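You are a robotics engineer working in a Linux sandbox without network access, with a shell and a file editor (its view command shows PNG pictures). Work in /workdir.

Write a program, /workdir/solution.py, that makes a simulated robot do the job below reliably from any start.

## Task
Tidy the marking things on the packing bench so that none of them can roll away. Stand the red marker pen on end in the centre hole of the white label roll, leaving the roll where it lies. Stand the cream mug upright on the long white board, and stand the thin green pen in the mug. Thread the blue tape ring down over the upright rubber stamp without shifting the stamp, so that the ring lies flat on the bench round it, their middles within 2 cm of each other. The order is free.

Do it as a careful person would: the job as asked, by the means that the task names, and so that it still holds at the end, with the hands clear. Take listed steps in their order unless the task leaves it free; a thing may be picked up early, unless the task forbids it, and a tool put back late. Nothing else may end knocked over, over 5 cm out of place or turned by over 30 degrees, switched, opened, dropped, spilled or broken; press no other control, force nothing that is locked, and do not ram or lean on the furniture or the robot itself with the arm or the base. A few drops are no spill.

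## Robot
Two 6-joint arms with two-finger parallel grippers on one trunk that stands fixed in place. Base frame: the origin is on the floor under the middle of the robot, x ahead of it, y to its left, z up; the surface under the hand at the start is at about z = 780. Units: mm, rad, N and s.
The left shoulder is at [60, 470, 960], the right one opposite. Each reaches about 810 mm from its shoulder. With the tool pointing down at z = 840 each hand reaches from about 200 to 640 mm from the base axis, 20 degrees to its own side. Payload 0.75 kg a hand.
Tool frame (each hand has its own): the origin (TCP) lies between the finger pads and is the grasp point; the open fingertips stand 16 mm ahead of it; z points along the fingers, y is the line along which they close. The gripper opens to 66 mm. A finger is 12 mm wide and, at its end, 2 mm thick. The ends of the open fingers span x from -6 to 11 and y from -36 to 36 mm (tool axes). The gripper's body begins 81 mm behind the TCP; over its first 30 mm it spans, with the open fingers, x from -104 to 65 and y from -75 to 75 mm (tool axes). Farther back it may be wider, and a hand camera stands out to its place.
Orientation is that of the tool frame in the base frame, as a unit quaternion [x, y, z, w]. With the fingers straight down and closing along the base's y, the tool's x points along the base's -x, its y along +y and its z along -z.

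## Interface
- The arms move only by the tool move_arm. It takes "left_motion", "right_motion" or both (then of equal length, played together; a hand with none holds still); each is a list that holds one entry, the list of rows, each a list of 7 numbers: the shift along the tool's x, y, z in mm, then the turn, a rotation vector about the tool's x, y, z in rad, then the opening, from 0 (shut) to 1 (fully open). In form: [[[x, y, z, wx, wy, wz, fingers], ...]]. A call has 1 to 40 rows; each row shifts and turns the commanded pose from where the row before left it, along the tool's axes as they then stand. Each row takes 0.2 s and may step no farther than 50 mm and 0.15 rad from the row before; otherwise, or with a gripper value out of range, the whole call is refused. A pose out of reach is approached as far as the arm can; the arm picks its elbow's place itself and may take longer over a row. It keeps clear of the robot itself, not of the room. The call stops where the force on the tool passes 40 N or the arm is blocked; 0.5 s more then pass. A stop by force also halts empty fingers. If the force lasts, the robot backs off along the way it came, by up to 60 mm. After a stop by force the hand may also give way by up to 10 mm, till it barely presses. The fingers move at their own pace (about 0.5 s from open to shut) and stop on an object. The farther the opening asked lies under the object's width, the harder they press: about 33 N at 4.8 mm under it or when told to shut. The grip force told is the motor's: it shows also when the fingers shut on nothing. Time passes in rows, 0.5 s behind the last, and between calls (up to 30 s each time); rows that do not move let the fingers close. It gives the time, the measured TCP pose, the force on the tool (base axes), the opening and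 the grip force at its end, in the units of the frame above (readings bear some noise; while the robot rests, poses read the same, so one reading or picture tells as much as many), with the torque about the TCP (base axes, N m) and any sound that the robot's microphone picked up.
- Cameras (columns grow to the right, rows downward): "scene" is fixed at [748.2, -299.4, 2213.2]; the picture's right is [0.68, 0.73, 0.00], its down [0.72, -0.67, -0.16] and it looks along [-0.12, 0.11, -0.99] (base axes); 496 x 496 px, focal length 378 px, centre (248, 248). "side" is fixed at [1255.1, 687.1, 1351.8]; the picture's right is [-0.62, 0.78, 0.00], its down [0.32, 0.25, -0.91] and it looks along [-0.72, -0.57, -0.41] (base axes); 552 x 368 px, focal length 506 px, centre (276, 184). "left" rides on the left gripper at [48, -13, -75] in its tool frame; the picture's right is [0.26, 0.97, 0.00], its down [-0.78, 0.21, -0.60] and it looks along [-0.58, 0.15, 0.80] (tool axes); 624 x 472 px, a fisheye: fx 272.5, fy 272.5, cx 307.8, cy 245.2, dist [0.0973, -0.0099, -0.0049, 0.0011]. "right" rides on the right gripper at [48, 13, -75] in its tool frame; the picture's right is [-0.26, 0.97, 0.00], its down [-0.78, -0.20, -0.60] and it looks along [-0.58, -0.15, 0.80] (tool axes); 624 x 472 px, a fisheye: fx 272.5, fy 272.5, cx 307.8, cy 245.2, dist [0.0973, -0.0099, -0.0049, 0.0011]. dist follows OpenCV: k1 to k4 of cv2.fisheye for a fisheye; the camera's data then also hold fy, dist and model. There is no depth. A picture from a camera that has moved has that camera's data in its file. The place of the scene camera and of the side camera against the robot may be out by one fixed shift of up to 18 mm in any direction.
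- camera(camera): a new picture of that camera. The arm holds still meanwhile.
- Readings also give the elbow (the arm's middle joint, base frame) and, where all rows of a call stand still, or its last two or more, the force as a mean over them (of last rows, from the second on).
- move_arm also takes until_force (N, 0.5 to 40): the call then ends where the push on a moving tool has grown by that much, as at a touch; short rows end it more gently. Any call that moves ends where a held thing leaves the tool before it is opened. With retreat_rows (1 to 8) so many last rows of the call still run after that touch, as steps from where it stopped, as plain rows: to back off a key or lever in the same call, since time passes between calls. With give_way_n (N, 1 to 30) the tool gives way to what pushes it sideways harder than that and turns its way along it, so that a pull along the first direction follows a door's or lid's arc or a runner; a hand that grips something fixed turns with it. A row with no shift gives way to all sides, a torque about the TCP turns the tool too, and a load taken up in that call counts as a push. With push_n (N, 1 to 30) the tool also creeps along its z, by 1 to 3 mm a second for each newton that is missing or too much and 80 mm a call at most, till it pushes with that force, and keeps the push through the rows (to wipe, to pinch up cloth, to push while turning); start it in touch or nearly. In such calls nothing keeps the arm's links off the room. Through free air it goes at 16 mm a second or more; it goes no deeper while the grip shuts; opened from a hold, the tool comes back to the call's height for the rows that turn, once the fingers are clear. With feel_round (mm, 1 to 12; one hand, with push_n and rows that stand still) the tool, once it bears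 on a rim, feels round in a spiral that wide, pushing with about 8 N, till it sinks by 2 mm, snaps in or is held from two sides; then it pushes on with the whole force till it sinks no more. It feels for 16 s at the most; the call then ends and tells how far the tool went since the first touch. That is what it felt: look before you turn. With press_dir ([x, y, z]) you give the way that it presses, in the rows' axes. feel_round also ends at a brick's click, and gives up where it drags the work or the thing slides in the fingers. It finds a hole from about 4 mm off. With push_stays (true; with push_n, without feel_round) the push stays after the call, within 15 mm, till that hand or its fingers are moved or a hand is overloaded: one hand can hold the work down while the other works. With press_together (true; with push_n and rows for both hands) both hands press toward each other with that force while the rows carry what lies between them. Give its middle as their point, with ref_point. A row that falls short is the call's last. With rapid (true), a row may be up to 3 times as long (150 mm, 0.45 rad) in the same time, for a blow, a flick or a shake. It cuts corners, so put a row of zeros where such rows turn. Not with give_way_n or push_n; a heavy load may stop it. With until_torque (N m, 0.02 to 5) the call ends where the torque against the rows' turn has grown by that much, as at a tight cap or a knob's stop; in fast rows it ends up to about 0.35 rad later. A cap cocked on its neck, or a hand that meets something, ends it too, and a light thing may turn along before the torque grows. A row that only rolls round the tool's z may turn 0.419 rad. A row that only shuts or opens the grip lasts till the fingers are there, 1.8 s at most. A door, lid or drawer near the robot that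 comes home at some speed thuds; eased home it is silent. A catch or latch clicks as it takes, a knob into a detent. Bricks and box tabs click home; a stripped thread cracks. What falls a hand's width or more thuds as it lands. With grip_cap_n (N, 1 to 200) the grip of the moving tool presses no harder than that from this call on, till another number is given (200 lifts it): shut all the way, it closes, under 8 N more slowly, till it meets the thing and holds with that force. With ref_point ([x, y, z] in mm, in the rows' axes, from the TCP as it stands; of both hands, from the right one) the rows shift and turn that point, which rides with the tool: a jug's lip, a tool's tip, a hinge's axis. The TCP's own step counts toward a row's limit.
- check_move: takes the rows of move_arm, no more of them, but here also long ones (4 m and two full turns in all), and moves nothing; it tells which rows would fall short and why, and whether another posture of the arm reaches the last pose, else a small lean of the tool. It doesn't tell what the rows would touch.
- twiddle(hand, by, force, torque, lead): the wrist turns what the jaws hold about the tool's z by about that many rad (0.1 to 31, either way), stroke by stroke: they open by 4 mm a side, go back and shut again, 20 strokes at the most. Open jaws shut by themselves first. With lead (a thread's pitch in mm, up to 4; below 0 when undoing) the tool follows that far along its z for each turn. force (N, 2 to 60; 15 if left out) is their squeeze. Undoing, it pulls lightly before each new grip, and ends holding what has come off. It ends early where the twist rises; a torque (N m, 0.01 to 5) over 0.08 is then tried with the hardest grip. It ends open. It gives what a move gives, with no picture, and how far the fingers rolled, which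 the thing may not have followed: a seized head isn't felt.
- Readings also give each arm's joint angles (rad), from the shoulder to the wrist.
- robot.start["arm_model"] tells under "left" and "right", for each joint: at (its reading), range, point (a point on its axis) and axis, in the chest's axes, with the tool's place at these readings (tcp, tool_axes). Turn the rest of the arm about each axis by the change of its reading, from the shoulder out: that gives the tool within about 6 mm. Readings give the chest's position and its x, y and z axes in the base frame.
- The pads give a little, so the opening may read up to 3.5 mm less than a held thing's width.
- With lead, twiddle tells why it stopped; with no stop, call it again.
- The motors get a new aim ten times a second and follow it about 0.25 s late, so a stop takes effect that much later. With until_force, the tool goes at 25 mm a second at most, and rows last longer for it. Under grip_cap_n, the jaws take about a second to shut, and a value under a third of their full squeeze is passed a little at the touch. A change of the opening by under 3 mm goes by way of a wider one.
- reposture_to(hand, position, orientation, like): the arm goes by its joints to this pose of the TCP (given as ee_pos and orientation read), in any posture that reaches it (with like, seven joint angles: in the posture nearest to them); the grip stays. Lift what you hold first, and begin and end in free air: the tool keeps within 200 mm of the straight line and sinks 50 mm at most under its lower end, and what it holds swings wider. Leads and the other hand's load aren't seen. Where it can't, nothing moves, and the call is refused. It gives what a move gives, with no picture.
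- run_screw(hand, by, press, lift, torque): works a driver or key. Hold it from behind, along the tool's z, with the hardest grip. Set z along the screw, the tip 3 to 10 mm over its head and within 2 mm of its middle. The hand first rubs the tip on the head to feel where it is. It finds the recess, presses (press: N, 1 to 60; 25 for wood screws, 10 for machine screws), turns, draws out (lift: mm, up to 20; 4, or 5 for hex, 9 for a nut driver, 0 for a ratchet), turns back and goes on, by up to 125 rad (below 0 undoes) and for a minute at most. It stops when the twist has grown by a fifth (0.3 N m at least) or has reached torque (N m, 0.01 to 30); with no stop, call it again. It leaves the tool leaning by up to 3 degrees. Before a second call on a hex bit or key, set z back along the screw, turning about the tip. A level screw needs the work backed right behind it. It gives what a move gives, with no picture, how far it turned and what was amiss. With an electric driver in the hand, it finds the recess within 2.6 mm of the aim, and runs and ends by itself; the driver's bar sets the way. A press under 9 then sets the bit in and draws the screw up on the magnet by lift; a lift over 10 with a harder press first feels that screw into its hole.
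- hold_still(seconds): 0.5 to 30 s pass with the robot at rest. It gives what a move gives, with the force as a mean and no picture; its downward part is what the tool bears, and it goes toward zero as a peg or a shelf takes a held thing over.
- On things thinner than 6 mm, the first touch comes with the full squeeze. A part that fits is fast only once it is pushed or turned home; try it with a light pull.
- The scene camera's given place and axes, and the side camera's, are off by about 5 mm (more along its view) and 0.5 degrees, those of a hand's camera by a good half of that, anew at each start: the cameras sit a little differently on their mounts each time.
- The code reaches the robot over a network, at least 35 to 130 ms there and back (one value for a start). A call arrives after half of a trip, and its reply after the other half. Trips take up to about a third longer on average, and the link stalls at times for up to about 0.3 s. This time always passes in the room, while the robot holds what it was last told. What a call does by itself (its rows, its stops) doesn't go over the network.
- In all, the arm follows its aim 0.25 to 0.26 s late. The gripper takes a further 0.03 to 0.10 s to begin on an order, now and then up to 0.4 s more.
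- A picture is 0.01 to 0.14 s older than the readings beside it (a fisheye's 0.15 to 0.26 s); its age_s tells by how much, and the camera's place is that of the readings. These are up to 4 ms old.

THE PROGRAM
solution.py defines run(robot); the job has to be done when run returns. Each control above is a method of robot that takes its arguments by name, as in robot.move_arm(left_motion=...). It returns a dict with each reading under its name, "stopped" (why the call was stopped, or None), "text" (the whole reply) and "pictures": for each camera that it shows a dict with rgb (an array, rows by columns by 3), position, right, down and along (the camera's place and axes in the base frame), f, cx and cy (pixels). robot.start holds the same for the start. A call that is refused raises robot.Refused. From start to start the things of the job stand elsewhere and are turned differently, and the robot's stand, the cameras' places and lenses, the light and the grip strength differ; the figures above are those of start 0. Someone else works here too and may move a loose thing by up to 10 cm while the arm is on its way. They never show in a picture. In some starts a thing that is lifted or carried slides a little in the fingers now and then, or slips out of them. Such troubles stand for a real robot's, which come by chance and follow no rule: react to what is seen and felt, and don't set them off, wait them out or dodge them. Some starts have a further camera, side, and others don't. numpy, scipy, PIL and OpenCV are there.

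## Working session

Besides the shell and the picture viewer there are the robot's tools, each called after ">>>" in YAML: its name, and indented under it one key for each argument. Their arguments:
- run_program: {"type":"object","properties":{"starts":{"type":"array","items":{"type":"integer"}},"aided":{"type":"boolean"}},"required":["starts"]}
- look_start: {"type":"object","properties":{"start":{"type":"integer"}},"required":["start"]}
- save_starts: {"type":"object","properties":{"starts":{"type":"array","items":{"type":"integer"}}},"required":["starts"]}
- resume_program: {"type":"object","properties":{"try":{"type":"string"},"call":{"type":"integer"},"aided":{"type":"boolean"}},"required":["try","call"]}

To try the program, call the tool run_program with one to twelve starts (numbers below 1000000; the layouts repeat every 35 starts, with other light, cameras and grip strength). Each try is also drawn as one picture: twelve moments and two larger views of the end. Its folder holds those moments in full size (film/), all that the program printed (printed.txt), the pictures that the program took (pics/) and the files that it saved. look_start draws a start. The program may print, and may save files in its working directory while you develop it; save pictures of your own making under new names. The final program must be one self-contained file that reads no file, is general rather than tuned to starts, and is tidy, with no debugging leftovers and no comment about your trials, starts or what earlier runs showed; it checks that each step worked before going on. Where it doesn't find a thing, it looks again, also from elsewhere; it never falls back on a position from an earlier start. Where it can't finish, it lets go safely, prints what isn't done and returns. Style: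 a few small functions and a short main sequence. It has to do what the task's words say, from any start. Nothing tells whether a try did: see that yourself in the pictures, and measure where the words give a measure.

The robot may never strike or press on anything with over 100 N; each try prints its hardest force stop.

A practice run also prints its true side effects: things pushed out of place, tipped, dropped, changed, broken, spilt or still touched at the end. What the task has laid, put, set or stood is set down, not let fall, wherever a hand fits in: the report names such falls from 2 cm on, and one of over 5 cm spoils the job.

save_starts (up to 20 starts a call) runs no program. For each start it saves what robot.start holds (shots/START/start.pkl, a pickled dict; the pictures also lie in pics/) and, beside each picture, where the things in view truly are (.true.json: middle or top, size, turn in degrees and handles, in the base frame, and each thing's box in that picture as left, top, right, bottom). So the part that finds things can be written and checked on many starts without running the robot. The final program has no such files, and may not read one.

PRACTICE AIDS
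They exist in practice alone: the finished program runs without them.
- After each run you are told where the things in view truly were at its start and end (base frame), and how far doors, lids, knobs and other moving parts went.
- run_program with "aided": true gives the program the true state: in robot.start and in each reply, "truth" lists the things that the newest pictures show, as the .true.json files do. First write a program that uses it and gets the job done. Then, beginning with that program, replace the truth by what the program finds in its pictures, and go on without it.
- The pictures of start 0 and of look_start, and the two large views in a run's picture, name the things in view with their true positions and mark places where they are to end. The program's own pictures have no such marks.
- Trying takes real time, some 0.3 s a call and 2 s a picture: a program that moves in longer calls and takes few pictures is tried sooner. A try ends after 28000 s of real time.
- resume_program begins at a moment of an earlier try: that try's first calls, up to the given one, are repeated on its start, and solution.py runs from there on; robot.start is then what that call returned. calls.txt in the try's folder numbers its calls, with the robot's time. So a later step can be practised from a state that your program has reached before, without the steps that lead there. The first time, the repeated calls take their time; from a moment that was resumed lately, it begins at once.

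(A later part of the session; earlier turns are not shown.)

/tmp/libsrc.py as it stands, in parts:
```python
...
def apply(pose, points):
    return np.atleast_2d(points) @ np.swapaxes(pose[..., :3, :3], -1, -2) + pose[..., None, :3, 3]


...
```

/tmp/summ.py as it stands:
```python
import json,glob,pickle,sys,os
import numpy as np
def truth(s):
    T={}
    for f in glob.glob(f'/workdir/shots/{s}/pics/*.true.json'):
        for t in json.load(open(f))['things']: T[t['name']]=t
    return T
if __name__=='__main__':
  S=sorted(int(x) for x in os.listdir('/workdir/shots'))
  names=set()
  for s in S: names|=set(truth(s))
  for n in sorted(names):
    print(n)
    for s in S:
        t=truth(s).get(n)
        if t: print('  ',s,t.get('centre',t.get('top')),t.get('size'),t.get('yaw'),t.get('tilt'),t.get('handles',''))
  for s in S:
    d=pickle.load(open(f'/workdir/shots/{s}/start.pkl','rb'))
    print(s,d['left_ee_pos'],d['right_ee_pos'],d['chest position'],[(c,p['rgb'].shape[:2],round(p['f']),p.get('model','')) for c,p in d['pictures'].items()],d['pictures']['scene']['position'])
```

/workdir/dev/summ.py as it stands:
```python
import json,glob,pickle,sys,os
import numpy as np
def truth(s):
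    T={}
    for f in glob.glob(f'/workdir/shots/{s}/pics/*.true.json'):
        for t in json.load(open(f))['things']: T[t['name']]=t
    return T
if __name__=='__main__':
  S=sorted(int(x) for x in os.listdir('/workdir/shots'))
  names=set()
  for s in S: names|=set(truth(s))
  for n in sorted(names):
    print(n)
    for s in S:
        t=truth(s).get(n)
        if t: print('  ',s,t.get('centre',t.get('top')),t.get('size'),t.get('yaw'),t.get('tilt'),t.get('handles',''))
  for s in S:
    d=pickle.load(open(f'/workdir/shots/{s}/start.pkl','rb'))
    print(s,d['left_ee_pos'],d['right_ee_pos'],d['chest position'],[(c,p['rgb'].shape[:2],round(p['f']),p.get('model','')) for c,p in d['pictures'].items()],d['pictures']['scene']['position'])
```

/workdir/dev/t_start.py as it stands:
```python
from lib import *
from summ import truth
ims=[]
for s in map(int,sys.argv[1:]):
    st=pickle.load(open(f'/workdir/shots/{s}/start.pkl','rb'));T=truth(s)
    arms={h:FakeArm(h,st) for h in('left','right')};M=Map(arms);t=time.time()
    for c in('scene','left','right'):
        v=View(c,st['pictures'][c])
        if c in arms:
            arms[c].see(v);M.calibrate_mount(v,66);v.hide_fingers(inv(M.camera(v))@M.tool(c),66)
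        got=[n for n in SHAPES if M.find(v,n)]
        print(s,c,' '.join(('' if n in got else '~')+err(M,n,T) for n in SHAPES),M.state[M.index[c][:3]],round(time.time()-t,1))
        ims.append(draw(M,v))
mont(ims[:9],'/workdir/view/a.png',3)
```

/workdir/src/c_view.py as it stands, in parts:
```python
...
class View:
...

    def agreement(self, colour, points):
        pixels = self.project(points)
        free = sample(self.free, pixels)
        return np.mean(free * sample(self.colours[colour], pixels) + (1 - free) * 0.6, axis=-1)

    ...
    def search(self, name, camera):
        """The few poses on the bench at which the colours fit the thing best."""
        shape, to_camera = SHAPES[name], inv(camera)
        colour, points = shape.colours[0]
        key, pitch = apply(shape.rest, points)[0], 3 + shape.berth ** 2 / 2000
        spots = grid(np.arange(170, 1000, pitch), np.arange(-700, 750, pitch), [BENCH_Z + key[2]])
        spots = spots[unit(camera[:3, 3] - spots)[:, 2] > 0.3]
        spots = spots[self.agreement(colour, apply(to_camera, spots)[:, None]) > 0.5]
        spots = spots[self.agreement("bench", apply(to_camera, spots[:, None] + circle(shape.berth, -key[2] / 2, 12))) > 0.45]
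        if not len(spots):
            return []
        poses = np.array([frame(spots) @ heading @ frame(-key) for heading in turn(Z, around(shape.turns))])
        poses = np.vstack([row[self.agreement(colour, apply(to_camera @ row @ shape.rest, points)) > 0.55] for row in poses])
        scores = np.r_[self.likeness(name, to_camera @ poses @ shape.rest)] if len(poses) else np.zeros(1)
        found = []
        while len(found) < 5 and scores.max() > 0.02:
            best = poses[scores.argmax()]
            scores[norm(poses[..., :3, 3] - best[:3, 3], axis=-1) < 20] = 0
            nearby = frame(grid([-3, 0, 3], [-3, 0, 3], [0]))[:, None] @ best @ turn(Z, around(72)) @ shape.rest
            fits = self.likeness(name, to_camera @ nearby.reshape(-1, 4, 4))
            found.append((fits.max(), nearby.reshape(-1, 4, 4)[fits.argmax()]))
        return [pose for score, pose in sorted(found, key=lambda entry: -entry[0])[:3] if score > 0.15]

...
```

```bash
cd /workdir/src && python3 - <<'E'
s=open('c_view.py').read()
s=s.replace('def agreement(self, colour, points):','def agreement(self, colour, points, hidden=0.6):').replace('(1 - free) * 0.6','(1 - free) * hidden').replace('apply(to_camera, spots)[:, None]) > 0.5','apply(to_camera, spots)[:, None], hidden=0) > 0.5')
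open('c_view.py','w').write(s)
E
cd ../dev; (timeout 250 python3 -u t_start.py 0 1 2 3 4 5 6 7 8 9 > /tmp/o1 & timeout 250 python3 -u t_start.py 10 11 12 13 14 15 16 17 18 19 >/tmp/o2; wait; cat /tmp/o1 /tmp/o2 | grep -v ' left '| sed 's/\[.*\]//')
```

```text
0 scene tape:2,6 roll:6,2 stamp:3,4,-2d marker:10,2,-1d mug:8,-2,-2d board:2,-1,-1d pen:8,7,-2d  1.4
0 right tape:-4,-4 roll:-3,-3 ~stamp:-3,-4,0d marker:-1,-2,-0d ~mug:-0,-7,-1d ~board:-0,-8,-0d pen:-2,-1,-1d  5.4
1 scene tape:-1,8 roll:-2,6 stamp:? marker:-2,5,-0d mug:-1,6,-1d board:-69,-3,-0d pen:-6,6,-4d  0.9
1 right tape:-4,-6 ~roll:-6,-9 ~stamp:? ~marker:-7,-9,-0d ~mug:-4,-7,-2d ~board:-73,-16,0d ~pen:-9,-9,-1d  3.4
2 scene tape:2,-9 roll:2,-10 stamp:3,-8,-5d marker:2,-11,0d mug:1,-9,3d board:1,-7,0d ~pen:MISSING  0.9
2 right tape:5,-2 roll:4,-2 stamp:5,-1,1d marker:3,-4,0d mug:2,-1,2d board:5,2,1d pen:6,-1,2d  4.1
3 scene tape:17,19 roll:18,16 stamp:16,18,-0d marker:21,17,-0d mug:21,16,-0d ~board:MISSING ~pen:MISSING  0.5
3 right tape:8,-2 ~roll:7,-3 stamp:6,-1,0d marker:8,-2,1d ~mug:6,-4,-1d ~board:3,-2,0d pen:4,-1,0d  3.8
4 scene tape:7,-8 roll:9,-9 stamp:? marker:12,-10,-1d mug:10,-8,-7d board:47,-16,-0d pen:7,-8,1d  1.6
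4 right ~tape:-4,-11 ~roll:-4,-15 ~stamp:? ~marker:-3,-15,-0d ~mug:-5,-13,-7d ~board:-47,-9,-0d ~pen:-4,-12,-0d  4.2
5 scene tape:-7,1 roll:-2,-1 stamp:-6,-2,-1d marker:-2,-0,-1d mug:37,-339,-72d board:-3,-5,-1d pen:-4,2,-1d  1.2
5 right tape:-0,0 ~roll:5,1 stamp:1,-1,-1d marker:3,2,-1d ~mug:10,0,-141d ~board:5,-4,-1d pen:1,3,-1d  4.4
6 scene tape:16,2 roll:13,3 stamp:14,3,0d marker:12,3,1d mug:11,5,0d board:-34,-10,1d pen:17,3,-2d  0.9
6 right tape:-1,-1 ~roll:-1,0 stamp:-1,-1,0d marker:-3,1,1d ~mug:-5,3,0d ~board:-50,-12,1d pen:-1,1,0d  4.0
7 scene tape:2,5 roll:1,3 stamp:2,26,-0d marker:1,1,-1d mug:-0,2,-149d board:-0,3,-0d pen:-0,4,3d  0.8
7 right tape:5,-3 ~roll:3,-2 ~stamp:4,-2,1d marker:2,-3,0d ~mug:1,-2,-149d ~board:2,0,0d pen:3,-0,0d  4.0
8 scene tape:-5,-16 roll:-4,-17 stamp:-4,-15,-0d ~marker:MISSING mug:-2,-16,-1d board:-4,-16,0d pen:-2,-20,-2d  0.6
8 right tape:0,-5 roll:1,-5 stamp:-0,-5,-0d marker:1,-4,-1d mug:3,-4,5d board:-0,-7,0d pen:2,-7,-0d  3.6
9 scene tape:13,2 roll:15,0 stamp:12,1,0d marker:16,0,-1d mug:15,-1,-6d board:13,-1,-0d pen:11,0,-4d  0.9
9 right tape:6,-5 ~roll:5,-4 stamp:6,-4,0d marker:7,-3,-0d ~mug:3,-4,-84d board:6,-4,-0d pen:1,-5,-0d  3.5
10 scene tape:16,-20 roll:17,-20 stamp:17,-20,-0d marker:20,-22,-1d mug:16,-22,-8d board:16,-21,0d pen:19,-18,-1d  0.9
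10 right tape:0,-5 ~roll:-0,-4 ~stamp:0,-5,0d marker:1,-4,-0d ~mug:-1,-3,-8d ~board:-0,-4,0d pen:0,-2,-1d  4.6
11 scene tape:-15,-4 roll:-11,-5 stamp:-16,-5,-0d marker:-11,-4,-1d mug:-10,-5,-1d board:-12,-7,-0d pen:-10,-5,0d  0.8
11 right tape:-5,-0 roll:-2,0 stamp:-5,-0,-0d marker:-2,2,-1d ~mug:1,1,-0d ~board:-2,-4,-1d pen:-3,-1,-2d  5.3
12 scene tape:-10,7 roll:-7,4 stamp:-9,6,-0d marker:-5,6,-0d mug:-6,5,-1d board:-8,3,-0d ~pen:MISSING  0.8
12 right tape:-4,-2 ~roll:-2,-4 ~stamp:-2,-4,1d marker:0,-2,-0d mug:-1,-3,1d ~board:-3,-5,-0d pen:-5,-2,0d  4.5
13 scene tape:3,3 roll:1,2 stamp:3,0,0d ~marker:MISSING mug:-1,1,-0d board:52,-3,1d pen:5,4,-2d  0.9
13 right tape:6,-7 ~roll:4,-7 stamp:5,-7,0d marker:5,-5,-0d ~mug:4,-7,-1d ~board:53,-11,1d pen:7,-5,-1d  4.7
14 scene tape:-5,-8 roll:-3,-10 stamp:-4,-9,-0d ~marker:MISSING mug:-73,-348,169d board:-3,-11,-1d pen:-8,-10,-3d  0.7
14 right tape:-1,-2 ~roll:-1,-1 stamp:-2,-2,-0d marker:-2,2,0d ~mug:-71,-340,169d ~board:1,-1,-1d pen:-5,-1,-3d  4.2
15 scene tape:9,-0 roll:8,-3 stamp:8,-1,1d marker:8,-6,0d mug:4,-3,-0d board:5,0,0d pen:11,-0,-1d  0.9
15 right tape:6,2 ~roll:4,1 stamp:5,2,0d marker:3,-0,0d ~mug:0,3,-0d ~board:5,7,0d pen:4,4,-1d  4.6
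16 scene tape:-2,7 roll:1,5 stamp:-0,8,-1d marker:5,6,-1d mug:2,5,1d board:-1,2,-1d pen:1,3,2d  1.1
16 right tape:-2,1 ~roll:-1,0 stamp:-1,1,1d marker:1,-0,-0d ~mug:-1,0,1d board:-2,-1,-0d pen:-3,-1,-0d  4.2
17 scene tape:0,-4 roll:-3,-4 stamp:-1,0,-1d marker:-3,-8,-0d mug:-4,-5,-1d board:-3,-0,1d ~pen:MISSING  0.8
17 right tape:1,0 roll:2,0 stamp:-0,-3,-2d ~marker:2,1,-0d ~mug:4,1,-2d board:2,0,0d pen:2,-1,-0d  3.9
18 scene tape:-4,-13 roll:-7,-14 stamp:-6,-13,1d marker:-7,-16,1d mug:-10,-13,-1d board:-8,-10,1d pen:-6,-14,3d  0.8
18 right tape:4,-4 roll:3,-2 stamp:3,-3,0d marker:3,-2,1d ~mug:1,-1,-1d board:4,-1,1d pen:2,-4,2d  3.7
19 scene tape:-6,7 roll:-6,6 stamp:-7,7,0d marker:-7,5,-0d mug:-6,5,0d board:-7,6,0d pen:-1,4,-2d  1.2
19 right tape:-2,-0 ~roll:-1,0 stamp:-2,-0,-1d marker:-3,0,0d ~mug:-2,0,-1d board:-2,-1,0d pen:0,-1,-1d  4.1
```

```bash
cd /workdir && ls -la . src dev runs view | head -120 && wc -l src/*.py dev/*.py solution.py
```

```text
.:
total 48
drwxr-xr-x 10 agent agent 4096 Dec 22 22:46 .
drwxr-xr-x 22 root  root  4096 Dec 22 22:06 ..
drwx------  3 agent agent 4096 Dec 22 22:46 .config
drwxr-xr-x  2 agent agent 4096 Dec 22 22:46 dev
drwxr-xr-x  2 agent agent 4096 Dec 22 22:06 pics
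drwxr-xr-x  5 agent agent 4096 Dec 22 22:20 runs
drwxr-xr-x 22 agent agent 4096 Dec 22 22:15 shots
-rw-r--r--  1 agent agent 4389 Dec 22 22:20 solution.py
drwxr-xr-x  2 agent agent 4096 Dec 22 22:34 src
drwxr-xr-x  3 agent agent 4096 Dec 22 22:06 start0
drwxr-xr-x  2 agent agent 4096 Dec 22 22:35 view

dev:
total 2480
drwxr-xr-x  2 agent agent    4096 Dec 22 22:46 .
drwxr-xr-x 10 agent agent    4096 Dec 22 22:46 ..
-rw-r--r--  1 agent agent    1758 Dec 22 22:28 dims.py
-rw-r--r--  1 agent agent    1888 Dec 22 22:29 errm.py
-rw-r--r--  1 agent agent     983 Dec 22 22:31 fing.py
-rw-r--r--  1 agent agent    1723 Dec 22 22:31 fing2.py
-rw-r--r--  1 agent agent 1199481 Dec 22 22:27 fit_003_start0.pkl
-rw-r--r--  1 agent agent 1198681 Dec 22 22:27 fit_003_start35.pkl
-rw-r--r--  1 agent agent    1591 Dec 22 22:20 kin.py
-rw-r--r--  1 agent agent    1972 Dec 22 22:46 lib.py
-rw-r--r--  1 agent agent     797 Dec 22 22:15 mont.py
-rw-r--r--  1 agent agent    1316 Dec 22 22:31 shape.py
-rw-r--r--  1 agent agent     811 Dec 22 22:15 summ.py
-rw-r--r--  1 agent agent    1228 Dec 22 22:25 sysid.py
-rw-r--r--  1 agent agent    1449 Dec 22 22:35 t_diag.py
-rw-r--r--  1 agent agent     669 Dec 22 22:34 t_start.py
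-rw-r--r--  1 agent agent   70219 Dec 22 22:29 views.pkl
-rw-r--r--  1 agent agent    6783 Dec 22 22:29 vis0.py

runs:
total 20
drwxr-xr-x  5 agent agent 4096 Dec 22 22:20 .
drwxr-xr-x 10 agent agent 4096 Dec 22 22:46 ..
drwxr-xr-x  4 agent agent 4096 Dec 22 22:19 002_start0
drwxr-xr-x  4 agent agent 4096 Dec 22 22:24 003_start0
drwxr-xr-x  4 agent agent 4096 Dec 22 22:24 003_start35

src:
total 44
drwxr-xr-x  2 agent agent 4096 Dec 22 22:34 .
drwxr-xr-x 10 agent agent 4096 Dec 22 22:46 ..
-rw-r--r--  1 agent agent 4714 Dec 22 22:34 a_geom.py
-rw-r--r--  1 agent agent 7916 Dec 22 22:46 b_shapes.py
-rw-r--r--  1 agent agent 9287 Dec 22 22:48 c_view.py
-rw-r--r--  1 agent agent 8133 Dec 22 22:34 d_map.py

view:
total 18592
drwxr-xr-x  2 agent agent    4096 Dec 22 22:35 .
drwxr-xr-x 10 agent agent    4096 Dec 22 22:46 ..
-rw-r--r--  1 agent agent 3970685 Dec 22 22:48 a.png
-rw-r--r--  1 agent agent  518078 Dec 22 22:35 b.png
-rw-r--r--  1 agent agent 2445453 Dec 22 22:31 fing.png
-rw-r--r--  1 agent agent 2262499 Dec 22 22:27 fit.png
-rw-r--r--  1 agent agent 3719475 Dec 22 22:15 m1.png
-rw-r--r--  1 agent agent 2803256 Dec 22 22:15 m2.png
-rw-r--r--  1 agent agent 3290691 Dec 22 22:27 m3.png
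  124 src/a_geom.py
  157 src/b_shapes.py
  145 src/c_view.py
  147 src/d_map.py
   32 dev/dims.py
   36 dev/errm.py
   18 dev/fing.py
   28 dev/fing2.py
   28 dev/kin.py
   35 dev/lib.py
   14 dev/mont.py
   19 dev/shape.py
   19 dev/summ.py
   22 dev/sysid.py
   21 dev/t_diag.py
   14 dev/t_start.py
  120 dev/vis0.py
   73 solution.py
 1052 total
```

```bash
cd /workdir && cat src/a_geom.py src/b_shapes.py
```

```text
"""Tidy the packing bench: mug on the board, pen in the mug, tape round the stamp, marker in the roll.

The things are found by fitting their outlines to the pictures. One Kalman filter holds their poses
together with the errors of the arms and cameras, so that every look also calibrates the robot.
Poses are 4 x 4 matrices; lengths are in mm and angles in rad.
"""
import copy
from collections import namedtuple

import cv2
import numpy as np
from numpy.linalg import inv, norm
from scipy.spatial.transform import Rotation

BENCH_Z = 780.0
X, Y, Z = np.eye(3)


class Trouble(Exception):
    """A step did not work out."""


# ---------------------------------------------------------------- geometry

def unit(v):
    return v / (norm(v, axis=-1, keepdims=True) + 1e-12)


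def dot(a, b):
    return np.sum(a * b, axis=-1)


def norm_by(covariance, v):
    return np.sqrt(v @ np.linalg.solve(covariance, v))


def ramp(value, zero, one):
    return np.clip((value - zero) / (one - zero), 0, 1)


def frame(position=(0, 0, 0), axes=np.eye(3)):
    """A pose, or a stack of poses, from positions and rotation matrices."""
    position = np.asarray(position, float)
    pose = np.zeros(np.broadcast_shapes(position.shape[:-1], axes.shape[:-2]) + (4, 4))
    pose[..., :3, :3], pose[..., :3, 3], pose[..., 3, 3] = axes, position, 1
    return pose


def turn(axis, angle):
    vectors = np.asarray(angle, float)[..., None] * axis
    return frame(axes=Rotation.from_rotvec(vectors.reshape(-1, 3)).as_matrix().reshape(vectors.shape + (3,)))


def twist(step):
    return frame(step[:3], Rotation.from_rotvec(step[3:6]).as_matrix())


def step_between(a, b):
    """The shift and rotation vector that lead from pose a to pose b, in the axes of a."""
    change = inv(a) @ b
    return np.r_[change[:3, 3], Rotation.from_matrix(change[:3, :3]).as_rotvec()]


def apply(pose, points):
    return np.atleast_2d(points) @ np.swapaxes(pose[..., :3, :3], -1, -2) + pose[..., None, :3, 3]


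def raised(pose, height):
    return frame(np.multiply.outer(height, Z)) @ pose


def around(count):
    return np.arange(count) * 2 * np.pi / count


def circle(radius, z, count):
    return np.c_[radius * np.cos(around(count)), radius * np.sin(around(count)), np.full(count, z)]


def grid(*values):
    return np.stack(np.meshgrid(*values, indexing="ij"), -1).reshape(-1, len(values)).astype(float)


# ---------------------------------------------------------------- the arm's build

UPPER_ARM, FOREARM, WRIST_TO_TCP, ELBOW_OFFSET = 305.85, 300.0, 199.8, 0.1958
JOINT_LOW = np.array([-3.054, -1.815, 0.035, -3.054, -1.833, -3.054])
JOINT_HIGH = np.array([3.054, 1.222, 3.107, 3.054, 2.199, 3.054])
FULL_OPENING = 66.0
FINGERS_DOWN = turn(Y, np.pi)
# Cross-sections of a finger from tip to root: z, then the span in x and in y (counted from its pad).
FINGER = np.array([[15, -1.5, 7.5, 0, 2.5], [-43, -23, 21, 4, 23], [-53, -27, 27, 6, 27],
                   [-61, -24, 20, 7, 27], [-81, -24, 20, 7, 27]], float)


def forward(shoulder, q):
    """The tool's pose at the joint angles q, and how far each joint lifts the TCP per rad."""
    base, upper, fore, roll, pitch, spin = turn(np.array([Z, Y, Y, Z, Y, Z]), q + [0, ELBOW_OFFSET, q[1], 0, 0, 0])
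    elbow = shoulder + (base @ upper)[:3, 2] * UPPER_ARM
    wrist = frame(elbow) @ base @ fore @ frame(Z * FOREARM) @ roll
    tool = wrist @ pitch @ spin @ frame(Z * WRIST_TO_TCP)
    axes = [Z, base[:3, 1], base[:3, 1], wrist[:3, 2], wrist[:3, 1], tool[:3, 2]]
    pivots = [shoulder, shoulder, elbow] + 3 * [wrist[:3, 3]]
    return tool, np.cross(axes, tool[:3, 3] - pivots)[:, 2]


def inverse(shoulder, pose):
    """The joint angles for a pose or a stack of poses, elbow up; NaN where it is out of reach."""
    wrist = pose[..., :3, 3] - pose[..., :3, 2] * WRIST_TO_TCP - shoulder
    span = norm(wrist, axis=-1)
    span = np.where((span > 100) & (span < UPPER_ARM + FOREARM), span, np.nan)
    swing, slope = np.arctan2(wrist[..., 1], wrist[..., 0]), np.arccos(wrist[..., 2] / span)
    upper = slope - np.arccos((UPPER_ARM ** 2 + span ** 2 - FOREARM ** 2) / (2 * UPPER_ARM * span)) - ELBOW_OFFSET
    fore = slope + np.arccos((FOREARM ** 2 + span ** 2 - UPPER_ARM ** 2) / (2 * FOREARM * span))
    rest = turn(Y, -np.nan_to_num(fore)) @ turn(Z, -swing) @ pose
    return np.stack([swing, upper, fore - upper, np.arctan2(rest[..., 1, 2], rest[..., 0, 2]),
                     np.arccos(np.clip(rest[..., 2, 2], -1, 1)), np.arctan2(rest[..., 2, 1], -rest[..., 2, 0])], -1)


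def finger_corners(sections, width, side):
    return np.array([[(x, side * (y + width / 2), z) for x in (x0, x1) for y in (y0, y1)]
                     for z, x0, x1, y0, y1 in sections])


# ---------------------------------------------------------------- the things' shapes

# Colour weights that give a higher value inside an edge than outside it.
LIGHT, RED, BLUE, BROWN, DULL, DARK = np.array(
    [[1, -0.2, 0], [0.8, -0.8, 0], [0, -1, 1], [0.8, 0, -0.8], [0.4, -0.3, -0.8], [-0.5, -0.5, 0]])
FINGER_LINES = [((-2.5, 0.1, 11.5), (-12, 2.7, -14), (-1, -1, 0)), ((7.6, 3.5, 12), (13.5, 12.5, -14), (1, 1, 0)),
                ((0, 0, 14.4), (6, 0, 14.6), (0, -1, 0))]


def edge(points, tangents, outward, colour):
    """Rows of edge points: position, tangent, outward direction and colour weights."""
    return np.hstack(np.broadcast_arrays(points, tangents, outward, colour))


def ring(radius, z, colour, count=48):
    spokes = circle(1, 0, count)
    return edge(circle(radius, z, count), np.cross(Z, spokes), spokes, colour)


def rim(eye, radius, z, up, colour, count=48):
    """The part of a cylinder's upper (up = 1) or lower (up = -1) edge that lies on its outline."""
    rows = ring(radius, z, colour, count)
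    on_outline = (dot(rows[:, 6:9], eye - rows[:, :3]) > 0) != (up * (eye[2] - z) > 0)
    rows[:, 8] = up
    return rows[on_outline]


def band(eye, radius, z, up, colour):
    """The visible part of a change of colour round a rod."""
    rows = ring(radius, z, colour, 20)
    facing = dot(rows[:, 6:9], unit(eye - rows[:, :3])) > 0.3
    rows[:, 6:9] = up * Z
    return rows[facing]


def flanks(eye, line, radius, colour):
    """Both sides of a round bar that follows a line of points."""
    tangents = unit(np.gradient(line, axis=0))
    to_eye = eye - line - tangents * dot(eye - line, tangents)[:, None]
    lean = np.minimum(radius / (norm(to_eye, axis=1, keepdims=True) + 1e-9), 1)
    sides = [unit(to_eye) * lean + side * np.cross(tangents, unit(to_eye)) * np.sqrt(1 - lean ** 2) for side in (1, -1)]
    return np.vstack([edge(line + radius * out, tangents, out, colour)[lean[:, 0] < 0.8] for out in sides])


def shaft(eye, radius, low, high, colour):
    return flanks(eye, np.linspace(low * Z, high * Z, 2 + int(high - low) // 5), radius, colour)


def dome(eye, radius, z, colour):
    """The outline of the upper part of a ball."""
    towards, lean = unit(eye - z * Z), radius / norm(eye - z * Z)
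    across = unit(np.cross(towards, Z + 1e-3 * X))
    spokes = circle(1, 0, 32) @ [across, np.cross(towards, across), towards]
    normals = spokes * np.sqrt(max(1 - lean ** 2, 0)) + towards * lean
    return edge(z * Z + radius * normals, np.cross(towards, spokes), normals, colour)[normals[:, 2] > -0.3]


def block(eye, half_x, half_y, low, high, colour):
    """The level edges of a box that lie on its outline."""
    rows = []
    for out, depth, length in ((X, half_x, half_y), (-X, half_x, half_y), (Y, half_y, half_x), (-Y, half_y, half_x)):
        tangent, (z, up) = np.cross(Z, out), (low, -Z) if out @ eye > depth else (high, Z)
        line = np.linspace(-0.85, 0.85, int(2 * length ** 0.5))[:, None] * length * tangent
        rows.append(edge(out * depth + z * Z + line, tangent, out + up, colour))
    return np.vstack(rows)


def drum(eye, radius, low, high, colour):
    return np.vstack([rim(eye, radius, low, -1, colour), rim(eye, radius, high, 1, colour),
                      shaft(eye, radius, low + 4, high - 4, colour)])


def finger_edges(width):
    """The straight edges that outline both fingers near their tips."""
    rows = []
    for start, end, out in FINGER_LINES:
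        for side in ([1, 1, 1], [1, -1, 1]):
            line = (np.linspace(start, end, 10) + Y * width / 2) * side
            rows.append(edge(line, unit(line[1] - line[0]), np.multiply(out, side), DARK))
    return np.vstack(rows)


def tube(inner, outer, low, high):
    """A solid round the z axis, as the function that gives the signed distance of points from it."""
    def distance(p):
        radius = np.hypot(p[..., 0], p[..., 1])
        across = np.maximum(radius - outer, inner - radius) if inner else radius - outer
        return beyond(across, np.maximum(low - p[..., 2], p[..., 2] - high))
    return distance


def box(low, high):
    return lambda p: beyond(*(np.maximum(low[i] - p[..., i], p[..., i] - high[i]) for i in range(3)))


def beyond(*gaps):
    return np.sqrt(sum(np.maximum(gap, 0) ** 2 for gap in gaps)) + np.minimum(np.maximum.reduce(gaps), 0)


def halo(radius, low, high):
    """Points just outside the outline of a standing cylinder that is seen from its +x side."""
    points = circle(radius, high, 12)
    points[points[:, 0] > 1, 2] = low
    return points


# outline: eye position -> edge rows. solids: for clearance and for what hides what.
# colours: (colour, points on the thing) for the search. border: points that show the bench, with x towards the eye.
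# rest: how it lies on the bench. turns: in how many headings it is sought. symmetry: its order about z.
# berth: at this distance from the first of its coloured points there is mostly bench.
Shape = namedtuple("Shape", "outline solids colours border rest turns symmetry berth")
HANDLE = np.array([[39 + 33 * np.cos(a), 0, 54 + 29 * np.sin(a)] for a in np.linspace(-1.2, 1.2, 9)])
SHAPES = {
    "tape": Shape(
        lambda eye: [drum(eye, 56, 0, 25, BLUE), ring(41.1, 25, BROWN), ring(37.8, 25, DARK, 24)],
        [tube(38, 56, 0, 25)], [("blue", circle(49, 25, 16))], halo(66, 0, 25), frame(), 24, 72, 45),
    "roll": Shape(
        lambda eye: [drum(eye, 43.1, 0, 42.3, LIGHT), ring(14.4, 42.3, BROWN, 24), ring(12.2, 42.3, DARK, 24)],
        [tube(12.4, 43, 0, 42)], [("pale", circle(31, 42, 12)), ("shade", [[0, 0, 42]])],
        halo(53, 0, 42), frame(), 1, 72, 75),
    "stamp": Shape(
        lambda eye: [dome(eye, 16, 61.3, LIGHT), block(eye, 30.9, 15.2, 4.3, 16, LIGHT)],
        [box((-31, -16, 0), (31, 16, 18)), tube(0, 10, 18, 48), tube(0, 16, 48, 77)],
        [("wood", [[0, 0, 62], [0, 0, 35]]), ("wood", grid([-23, 0, 23], [-7, 7], [15]))],
        np.r_[halo(42, 0, 62), grid([0], [-36, 36], [62])], frame(), 12, 2, 55),
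    "marker": Shape(
        lambda eye: [shaft(eye, 8.6, -55, 17, LIGHT), shaft(eye, 8.9, 26, 60, RED), shaft(eye, 8.5, -66, -60, RED),
                     rim(eye, 8.2, -67.5, -1, RED, 20), rim(eye, 6, 67.5, 1, RED, 10),
                     band(eye, 8.6, -58.7, 1, RED), band(eye, 8.6, 19.7, -1, DARK)],
        [tube(0, 9, -67.5, 67.5)],
        [("red", grid([0], [0], [45, 32, 58])), ("pale", grid([0], [0], [-48, -35, -20, -5, 10]))],
        np.r_[grid([0], [-17, 17], [-55, -25, 5, 35, 60]), grid([0], [0], [-82, 82])],
        frame(8.8 * Z) @ turn(Y, np.pi / 2), 72, 1, 30),
    "mug": Shape(
        lambda eye: [drum(eye, 39, 4, 94, LIGHT), ring(35, 94, DARK, 24), flanks(eye, HANDLE, 5.5, LIGHT)],
        [tube(35, 39, 0, 95), tube(0, 39, 0, 7), box((39, -6, 20), (77, 6, 88))],
        [("cream", np.r_[circle(36, 94, 12), HANDLE[2:8]]), ("thing", np.r_[circle(22, 94, 4), circle(28, 10, 8)])],
        halo(50, 0, 95), frame(), 6, 1, 100),
    "board": Shape(
        lambda eye: [block(eye, 70.8, 185.3, 0, 15.5, LIGHT)],
        [box((-71, -186, 0), (71, 186, 16))], [("pale", grid([0, -55, 55], [0, -170, -85, 85, 170], [16]))],
        np.r_[grid([-92, 92], np.linspace(-170, 170, 7), [8]), grid([-50, 0, 50], [-208, 208], [8])], frame(), 48, 2, 170),
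    "pen": Shape(
        lambda eye: [shaft(eye, 5, -56, 52, DULL), rim(eye, 4, -61.5, -1, DULL, 10),
                     band(eye, 5, 20.7, -1, DARK), band(eye, 4.5, 54, 1, DARK)],
        [tube(0, 5.5, -71, 71)],
        [("black", grid([0], [0], [38, 27, 49])), ("olive", grid([0], [0], [-55, -44, -33, -22, -2, 7, 16]))],
        np.r_[grid([0], [-14, 14], [-55, -30, -5, 20, 45]), grid([0], [0], [-84, 84])],
        frame(5 * Z) @ turn(Y, np.pi / 2), 72, 1, 18),
}


def distance_to(name, pose, points):
    local = apply(inv(pose), points)
    return np.minimum.reduce([solid(local) for solid in SHAPES[name].solids])
```

```bash
cd /workdir && cat src/c_view.py src/d_map.py
```

```text
# ---------------------------------------------------------------- seeing

Fit = namedtuple("Fit", "pose information pull quality good")


def sample(image, pixels):
    """The image's values at pixel positions in an array of any shape; zero outside the image."""
    flat = pixels.reshape(-1, 2).astype(np.float32)
    rows = np.resize(flat, (len(flat) // 1024 + 1, 1024, 2))
    values = cv2.remap(image, rows, None, cv2.INTER_LINEAR).reshape((-1,) + image.shape[2:])
    return values[:len(flat)].reshape(pixels.shape[:-1] + image.shape[2:])


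def colour_maps(rgb):
    """How well each pixel fits each colour, judged against the green of the bench around it."""
    r, g, b = np.moveaxis(cv2.GaussianBlur(rgb, (0, 0), 0.5), 2, 0)
    top = np.maximum.reduce([r, g, b]) + 20
    teal = ((g + b) / 2 - r) / top
    green = ((teal > 0.15) & (b < g + 5) & (b > 0.55 * g)).astype(np.float32) + 1e-4
    usual_teal, usual_g, usual_b = (cv2.blur(v * green, (41, 41)) / cv2.blur(green, (41, 41)) for v in (teal, g, b))
    light = np.average(g, weights=green)
    blue, red = ramp((b - g) / top, 0.06, 0.18), ramp((r - g) / top, 0.25, 0.4)
    bench = ramp(teal / np.maximum(usual_teal, 0.15), 0.4, 0.75) * (1 - blue)
    warm = ramp((r - g) / top, 0.05, 0.11) * ramp((r - b) / top, 0.18, 0.28)
    plain = (1 - bench) * (1 - blue) * (1 - red)
    dull = ramp(teal / np.maximum(usual_teal, 0.15), 0.85, 0.55) * ramp(b / (usual_b + 1), 1.2, 0.95) * (1 - warm)
    maps = dict(bench=bench, thing=plain, blue=blue, red=red, wood=warm * (1 - red),
                pale=plain * (1 - warm) * ramp(r / light, 0.65, 0.9), cream=plain * ramp(r / light, 0.5, 0.8),
                shade=(1 - bench) * ramp(b / light, 0.9, 0.65), olive=dull * ramp((g - r) / top, 0.03, 0.15),
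                black=dull * ramp(g / (usual_g + 1), 0.9, 0.55))
    return {name: value.astype(np.float32) for name, value in maps.items()}


class View:
    """One picture, with the camera's pose as it was read and the part that the fingers leave free."""

    def __init__(self, camera, picture):
        self.camera, self.picture = camera, picture
        self.rgb = picture["rgb"].astype(np.float32)
        self.colours = colour_maps(self.rgb)
        axes = np.array([picture["right"], picture["down"], picture["along"]]).T
        self.read_pose = frame(picture["position"], Rotation.from_matrix(axes).as_matrix())
        self.free = np.ones(self.rgb.shape[:2], np.float32)

    def project(self, points):
        """The pixels of points given in the camera's frame."""
        picture, radius = self.picture, np.hypot(points[..., 0], points[..., 1]) + 1e-9
        angle = np.minimum(np.arctan2(radius, points[..., 2]), 1.5)
        if picture.get("model") == "fisheye":
            spread = angle * np.polyval([*picture["dist"][::-1], 1], angle ** 2)
        else:
            spread = np.tan(angle)
        focal = [picture["f"], picture.get("fy", picture["f"])]
        return points[..., :2] * (spread / radius)[..., None] * focal + [picture["cx"] - 0.5, picture["cy"] - 0.5]

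    def hide_fingers(self, tool, width):
        """Mask the fingers, given the tool's pose in the camera's frame, and the fisheye's dark corners."""
        rows, columns = np.indices(self.free.shape)
        lens_edge = self.project(np.array([np.tan(1.08), 0, 1]))[0] - self.picture["cx"]
        self.free[np.hypot(columns - self.picture["cx"], rows - self.picture["cy"]) > lens_edge] = 0
        sections = np.vstack([np.linspace(a, b, 5) for a, b in zip(FINGER, FINGER[1:])])
        for side in (1, -1):
            pixels = self.project(apply(tool, finger_corners(sections, width, side))).astype(np.int32)
            for pair in zip(pixels, pixels[1:]):
                cv2.fillConvexPoly(self.free, cv2.convexHull(np.vstack(pair)), 0)
        self.free = cv2.erode(self.free, np.ones((9, 9)))

    def agreement(self, colour, points, hidden=0.6):
        pixels = self.project(points)
        free = sample(self.free, pixels)
        return np.mean(free * sample(self.colours[colour], pixels) + (1 - free) * hidden, axis=-1)

    def likeness(self, name, poses):
        """How well the colours fit the thing at each of these poses in the camera's frame, from 0 to 1."""
        shape, eyes = SHAPES[name], inv(poses)[..., :3, 3]
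        facing = poses if name == "board" else poses @ turn(Z, np.arctan2(eyes[..., 1], eyes[..., 0]))
        inside = [self.agreement(colour, apply(poses, points)) for colour, points in shape.colours]
        border = self.agreement("bench", apply(facing, shape.border))
        return np.prod(0.1 + 0.9 * np.array(inside), axis=0) * border ** (4 if name == "pen" else 1.5)

    def search(self, name, camera):
        """The few poses on the bench at which the colours fit the thing best."""
        shape, to_camera = SHAPES[name], inv(camera)
        colour, points = shape.colours[0]
        key, pitch = apply(shape.rest, points)[0], 3 + shape.berth ** 2 / 2000
        spots = grid(np.arange(170, 1000, pitch), np.arange(-700, 750, pitch), [BENCH_Z + key[2]])
        spots = spots[unit(camera[:3, 3] - spots)[:, 2] > 0.3]
        spots = spots[self.agreement(colour, apply(to_camera, spots)[:, None], hidden=0) > 0.5]
        spots = spots[self.agreement("bench", apply(to_camera, spots[:, None] + circle(shape.berth, -key[2] / 2, 12))) > 0.45]
        if not len(spots):
            return []
        poses = np.array([frame(spots) @ heading @ frame(-key) for heading in turn(Z, around(shape.turns))])
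        poses = np.vstack([row[self.agreement(colour, apply(to_camera @ row @ shape.rest, points)) > 0.55] for row in poses])
        scores = np.r_[self.likeness(name, to_camera @ poses @ shape.rest)] if len(poses) else np.zeros(1)
        found = []
        while len(found) < 5 and scores.max() > 0.02:
            best = poses[scores.argmax()]
            scores[norm(poses[..., :3, 3] - best[:3, 3], axis=-1) < 20] = 0
            nearby = frame(grid([-3, 0, 3], [-3, 0, 3], [0]))[:, None] @ best @ turn(Z, around(72)) @ shape.rest
            fits = self.likeness(name, to_camera @ nearby.reshape(-1, 4, 4))
            found.append((fits.max(), nearby.reshape(-1, 4, 4)[fits.argmax()]))
        return [pose for score, pose in sorted(found, key=lambda entry: -entry[0])[:3] if score > 0.15]

    def match(self, pose, rows, reach):
        """Seek each edge point along its normal: offsets in pixels, their slopes by a twist, and which were found."""
        points = rows[:, :3]
        pixels = self.project(apply(pose, points))
        slopes = np.stack([self.project(apply(pose, points + 0.01 * axis)) - pixels for axis in (X, Y, Z)], -1) * 100
        normals = unit(dot(slopes, rows[:, None, 3:6]))[:, ::-1] * [1, -1]
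        normals *= np.sign(dot(normals, dot(slopes, rows[:, None, 6:9])))[:, None]
        steps = np.arange(-reach - 1.5, reach + 1.6, 0.5)
        line = pixels[:, None] + normals[:, None] * steps[:, None]
        values, steps = dot(sample(self.rgb, line), rows[:, None, 9:]), steps[2:-2]
        free = sample(self.free, line) > 0.99
        drops = (values[:, :-4] - values[:, 4:]) * (free[:, :-4] & free[:, 4:])
        before, here, after = drops[:, :-2], drops[:, 1:-1], drops[:, 2:]
        peaks = np.where((here >= before) & (here > after), here, 0)
        best = np.arange(len(rows)), np.argmax(peaks * np.exp(-0.5 * (steps[1:-1] / reach) ** 2), axis=1)
        fine = (after - before)[best] / (2 * np.abs(2 * here - before - after)[best] + 1e-6)
        pull = np.einsum("ij,ijk->ik", normals, slopes)
        return steps[1:-1][best[1]] + 0.5 * np.clip(fine, -1, 1), np.c_[pull, np.cross(points, pull)], peaks[best] > 12

    def fit(self, outline, expected, covariance, start=None):
        """Fit an outline to the picture's edges, drawn towards the expected pose by its covariance."""
        pose, prior, bloom = expected if start is None else start, inv(covariance), 0.0
        scale = self.picture["f"] / norm(pose[:3, 3])
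        narrowing = [1, 1, 0.7, 0.45, 0.3, 0, 0] if start is None else [0, 0, 0]
        for reach in np.maximum(min(9 * scale, 16) * np.array(narrowing), 2.5):
            rows, share = outline(pose)
            if share < 0.2:
                return Fit(pose, None, None, 0.0, False)
            offsets, slopes, found = self.match(pose, rows, reach)
            # The seventh unknown is how far bright things bloom into dark ones.
            slopes = np.c_[slopes, np.sign(rows[:, 9:].sum(axis=1).round(3))]
            misses = offsets - bloom * slopes[:, 6]
            weights = found * min(scale, 1) * (5 / reach) ** 2 / (1 + (3 * misses / reach) ** 2) ** 2
            information = slopes.T @ (weights[:, None] * slopes) + np.diag([0] * 6 + [8.0])
            pull = slopes.T @ (weights * offsets) + np.r_[prior @ step_between(pose, expected), 0]
            step = np.linalg.solve(information + np.pad(prior, (0, 1)), pull)
            pose, bloom = pose @ twist(step), step[6]
        information = information[:6, :6] - np.outer(information[6, :6], information[6, :6]) / information[6, 6]
        quality = np.mean(found & (np.abs(offsets - slopes @ step) < 0.9 + 0.2 * scale))
        return Fit(pose, information, prior @ step_between(expected, pose), quality, quality > 0.7 - 0.15 * share)


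# ---------------------------------------------------------------- knowing where everything is

# Expected errors of an arm: camera mount, joint zeros, sag, joint play, shoulder place, and a rest that drifts as it moves.
MOUNT, ZEROS, SAG, PLAY, STAND, DRIFT = (slice(*span) for span in ((0, 6), (6, 12), (12, 18), (18, 24), (24, 27), (27, 33)))
ARM_ERRORS = np.r_[[2.5] * 3, [0.005] * 3, 0.02, 0.015, 0.02, 0.05, 0.04, 0.04, [3e-5] * 6,
                   0.003, 0.001, 0.002, 0.006, 0.003, 0.006, [1.5] * 3, [0.9] * 3, [0.005] * 3]
SCENE_ERRORS = np.r_[12, 12, 15, [0.01] * 3]
ANYWHERE = (40, 40, 0.3, 0.003, 0.003, 0.3)
SURPRISE = 5.5


class Map:
    """A Kalman filter over the things' poses and the errors of the arms and the cameras."""

    def __init__(self, arms):
        errors = {"scene": SCENE_ERRORS, **{hand: ARM_ERRORS for hand in arms}, **{name: np.ones(6) for name in SHAPES}}
        ends = np.cumsum([len(block) for block in errors.values()])
        self.index = {name: np.arange(end - len(errors[name]), end) for name, end in zip(errors, ends)}
        self.state = np.zeros(ends[-1])
        self.covariance = np.diag(np.concatenate(list(errors.values())) ** 2)
        self.arms, self.anchors, self.holder = arms, {}, {}

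    def correction(self, hand, q, state=None):
        """The true tool pose in the frame of the tool as it is read at the joint angles q."""
        arm, errors = self.arms[hand], (self.state if state is None else state)[self.index[hand]]
        read, lifts = forward(arm.shoulder, q)
        true, _ = forward(arm.shoulder + errors[STAND], q + errors[ZEROS] + errors[SAG] * lifts + errors[PLAY] * arm.play)
        return inv(read) @ true @ twist(errors[DRIFT])

    def tool(self, hand, state=None):
        return self.arms[hand].pose @ self.correction(hand, self.arms[hand].q, state)

    def camera(self, view, state=None):
        mount = twist((self.state if state is None else state)[self.index[view.camera][MOUNT]])
        if view.camera not in self.arms:
            return view.read_pose @ mount
        return self.tool(view.camera, state) @ self.arms[view.camera].mount @ mount

    def pose(self, name, state=None):
        pose = self.anchors[name] @ twist((self.state if state is None else state)[self.index[name]])
        return self.tool(self.holder[name], state) @ pose if name in self.holder else pose

    def resting(self, *but):
        """The poses of the known things that no hand holds."""
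        return {name: self.pose(name) for name in self.anchors if name not in self.holder and name not in but}

    def loosen(self, index, keep, covariance):
        """Keep only a share of what is known of some states."""
        self.state[index] *= keep
        self.covariance[index] *= keep
        self.covariance[:, index] *= keep
        self.covariance[np.ix_(index, index)] += (1 - keep ** 2) * covariance

    def assume(self, name, pose, errors, hand=None):
        """Start afresh with a thing at this pose, with errors along and about the base's axes."""
        self.holder.pop(name, None)
        self.anchors[name] = inv(self.tool(hand)) @ pose if hand else pose
        if hand:
            self.holder[name] = hand
        axes = np.kron(np.eye(2), pose[:3, :3])
        self.loosen(self.index[name], 0, axes.T @ np.diag(np.square(errors)) @ axes)

    def forget(self, name):
        self.anchors.pop(name, None)
        self.holder.pop(name, None)

    def expect(self, view, name, state):
        """A thing's pose in the camera's frame (with no name, the tool's), its slopes by the state, and its covariance."""
        def seen(state):
            return inv(self.camera(view, state)) @ (self.pose(name, state) if name else self.tool(view.camera, state))
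        pose, slopes = seen(state), np.zeros((6, len(state)))
        for i in np.r_[self.index[view.camera], self.index.get(name, slice(0))]:
            slopes[:, i] = step_between(pose, seen(state + 1e-7 * (np.arange(len(state)) == i))) * 1e7
        model_error = np.r_[[0.2 + 0.0015 * norm(pose[:3, 3])] * 3, [0.008] * 3]
        return pose, slopes, slopes @ self.covariance @ slopes.T + np.diag(model_error ** 2)

    def update(self, view, name, fit):
        state = self.state
        for _ in range(2):
            pose, slopes, covariance = self.expect(view, name, state)
            gain = self.covariance @ slopes.T @ inv(np.eye(6) + fit.information @ covariance)
            miss = step_between(fit.pose, pose) + slopes @ (self.state - state)
            state = self.state + gain @ (fit.pull - fit.information @ miss)
        self.covariance -= gain @ fit.information @ slopes @ self.covariance
        self.state, self.covariance = state, (self.covariance + self.covariance.T) / 2

    def outline(self, view, name):
        """A function that gives, for a pose, the thing's edge rows that nothing hides, and their share of all."""
        others = {other: inv(self.camera(view)) @ self.pose(other) for other in self.anchors if other != name}

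        def visible_edges(pose):
            rows = np.vstack(SHAPES[name].outline(inv(pose)[:3, 3]))
            points = apply(pose, rows[:, :3])
            lengths = np.linspace(3, np.minimum(norm(points, axis=1), 200), 60).T
            rays = points[:, None] - unit(points)[:, None] * lengths[..., None]
            visible = (sample(view.free, view.project(points)) > 0.99) & (distance_to(name, pose, rays).min(axis=1) > -1)
            for other, other_pose in others.items():
                if other != "board" and norm(other_pose[:3, 3] - pose[:3, 3]) < 220:
                    visible &= distance_to(other, other_pose, rays).min(axis=1) > 1
            return rows[visible], visible.mean()
        return visible_edges

    def track(self, view, name):
        """Confirm a thing near where it is expected, and learn from it."""
        expected, _, covariance = self.expect(view, name, self.state)
        fit = view.fit(self.outline(view, name), expected, covariance)
        if not fit.good or norm_by(covariance, step_between(expected, fit.pose)) > SURPRISE:
            return False
        self.update(view, name, fit)
        return True

    def find(self, view, name):
        """Seek a resting thing anywhere in the picture; if it has moved, start afresh with it."""
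        camera, shape, fits = self.camera(view), SHAPES[name], []
        for pose in view.search(name, camera):
            trial = copy.copy(self)
            trial.state, trial.covariance, trial.anchors = self.state.copy(), self.covariance.copy(), dict(self.anchors)
            trial.assume(name, pose, ANYWHERE)
            expected, _, covariance = trial.expect(view, name, trial.state)
            fit = view.fit(self.outline(view, name), expected, covariance)
            likeness = view.likeness(name, fit.pose)
            if fit.good and likeness > 0.25:
                fits.append((likeness * fit.quality, fit, trial))
        if not fits:
            return False
        _, fit, trial = max(fits, key=lambda entry: entry[0])
        if name in self.anchors:
            expected, _, covariance = self.expect(view, name, self.state)
            alike = fit.pose @ turn(Z, around(shape.symmetry))
            start = alike[norm(alike - expected, axis=(1, 2)).argmin()]
            if norm(start[:3, 3] - expected[:3, 3]) < 60:
                near = view.fit(self.outline(view, name), expected, covariance, start)
                if near.quality > fit.quality - 0.08 and norm_by(covariance, step_between(expected, near.pose)) < SURPRISE:
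                    self.update(view, name, near)
                    return True
        self.state, self.covariance, self.anchors = trial.state, trial.covariance, trial.anchors
        self.update(view, name, fit)
        return True

    def calibrate_mount(self, view, width):
        """Learn from the fingers' outline where the hand's camera really sits."""
        expected, _, covariance = self.expect(view, None, self.state)
        fit = view.fit(lambda pose: (finger_edges(width), 1.0), expected, covariance)
        if fit.good:
            self.update(view, None, fit)
```

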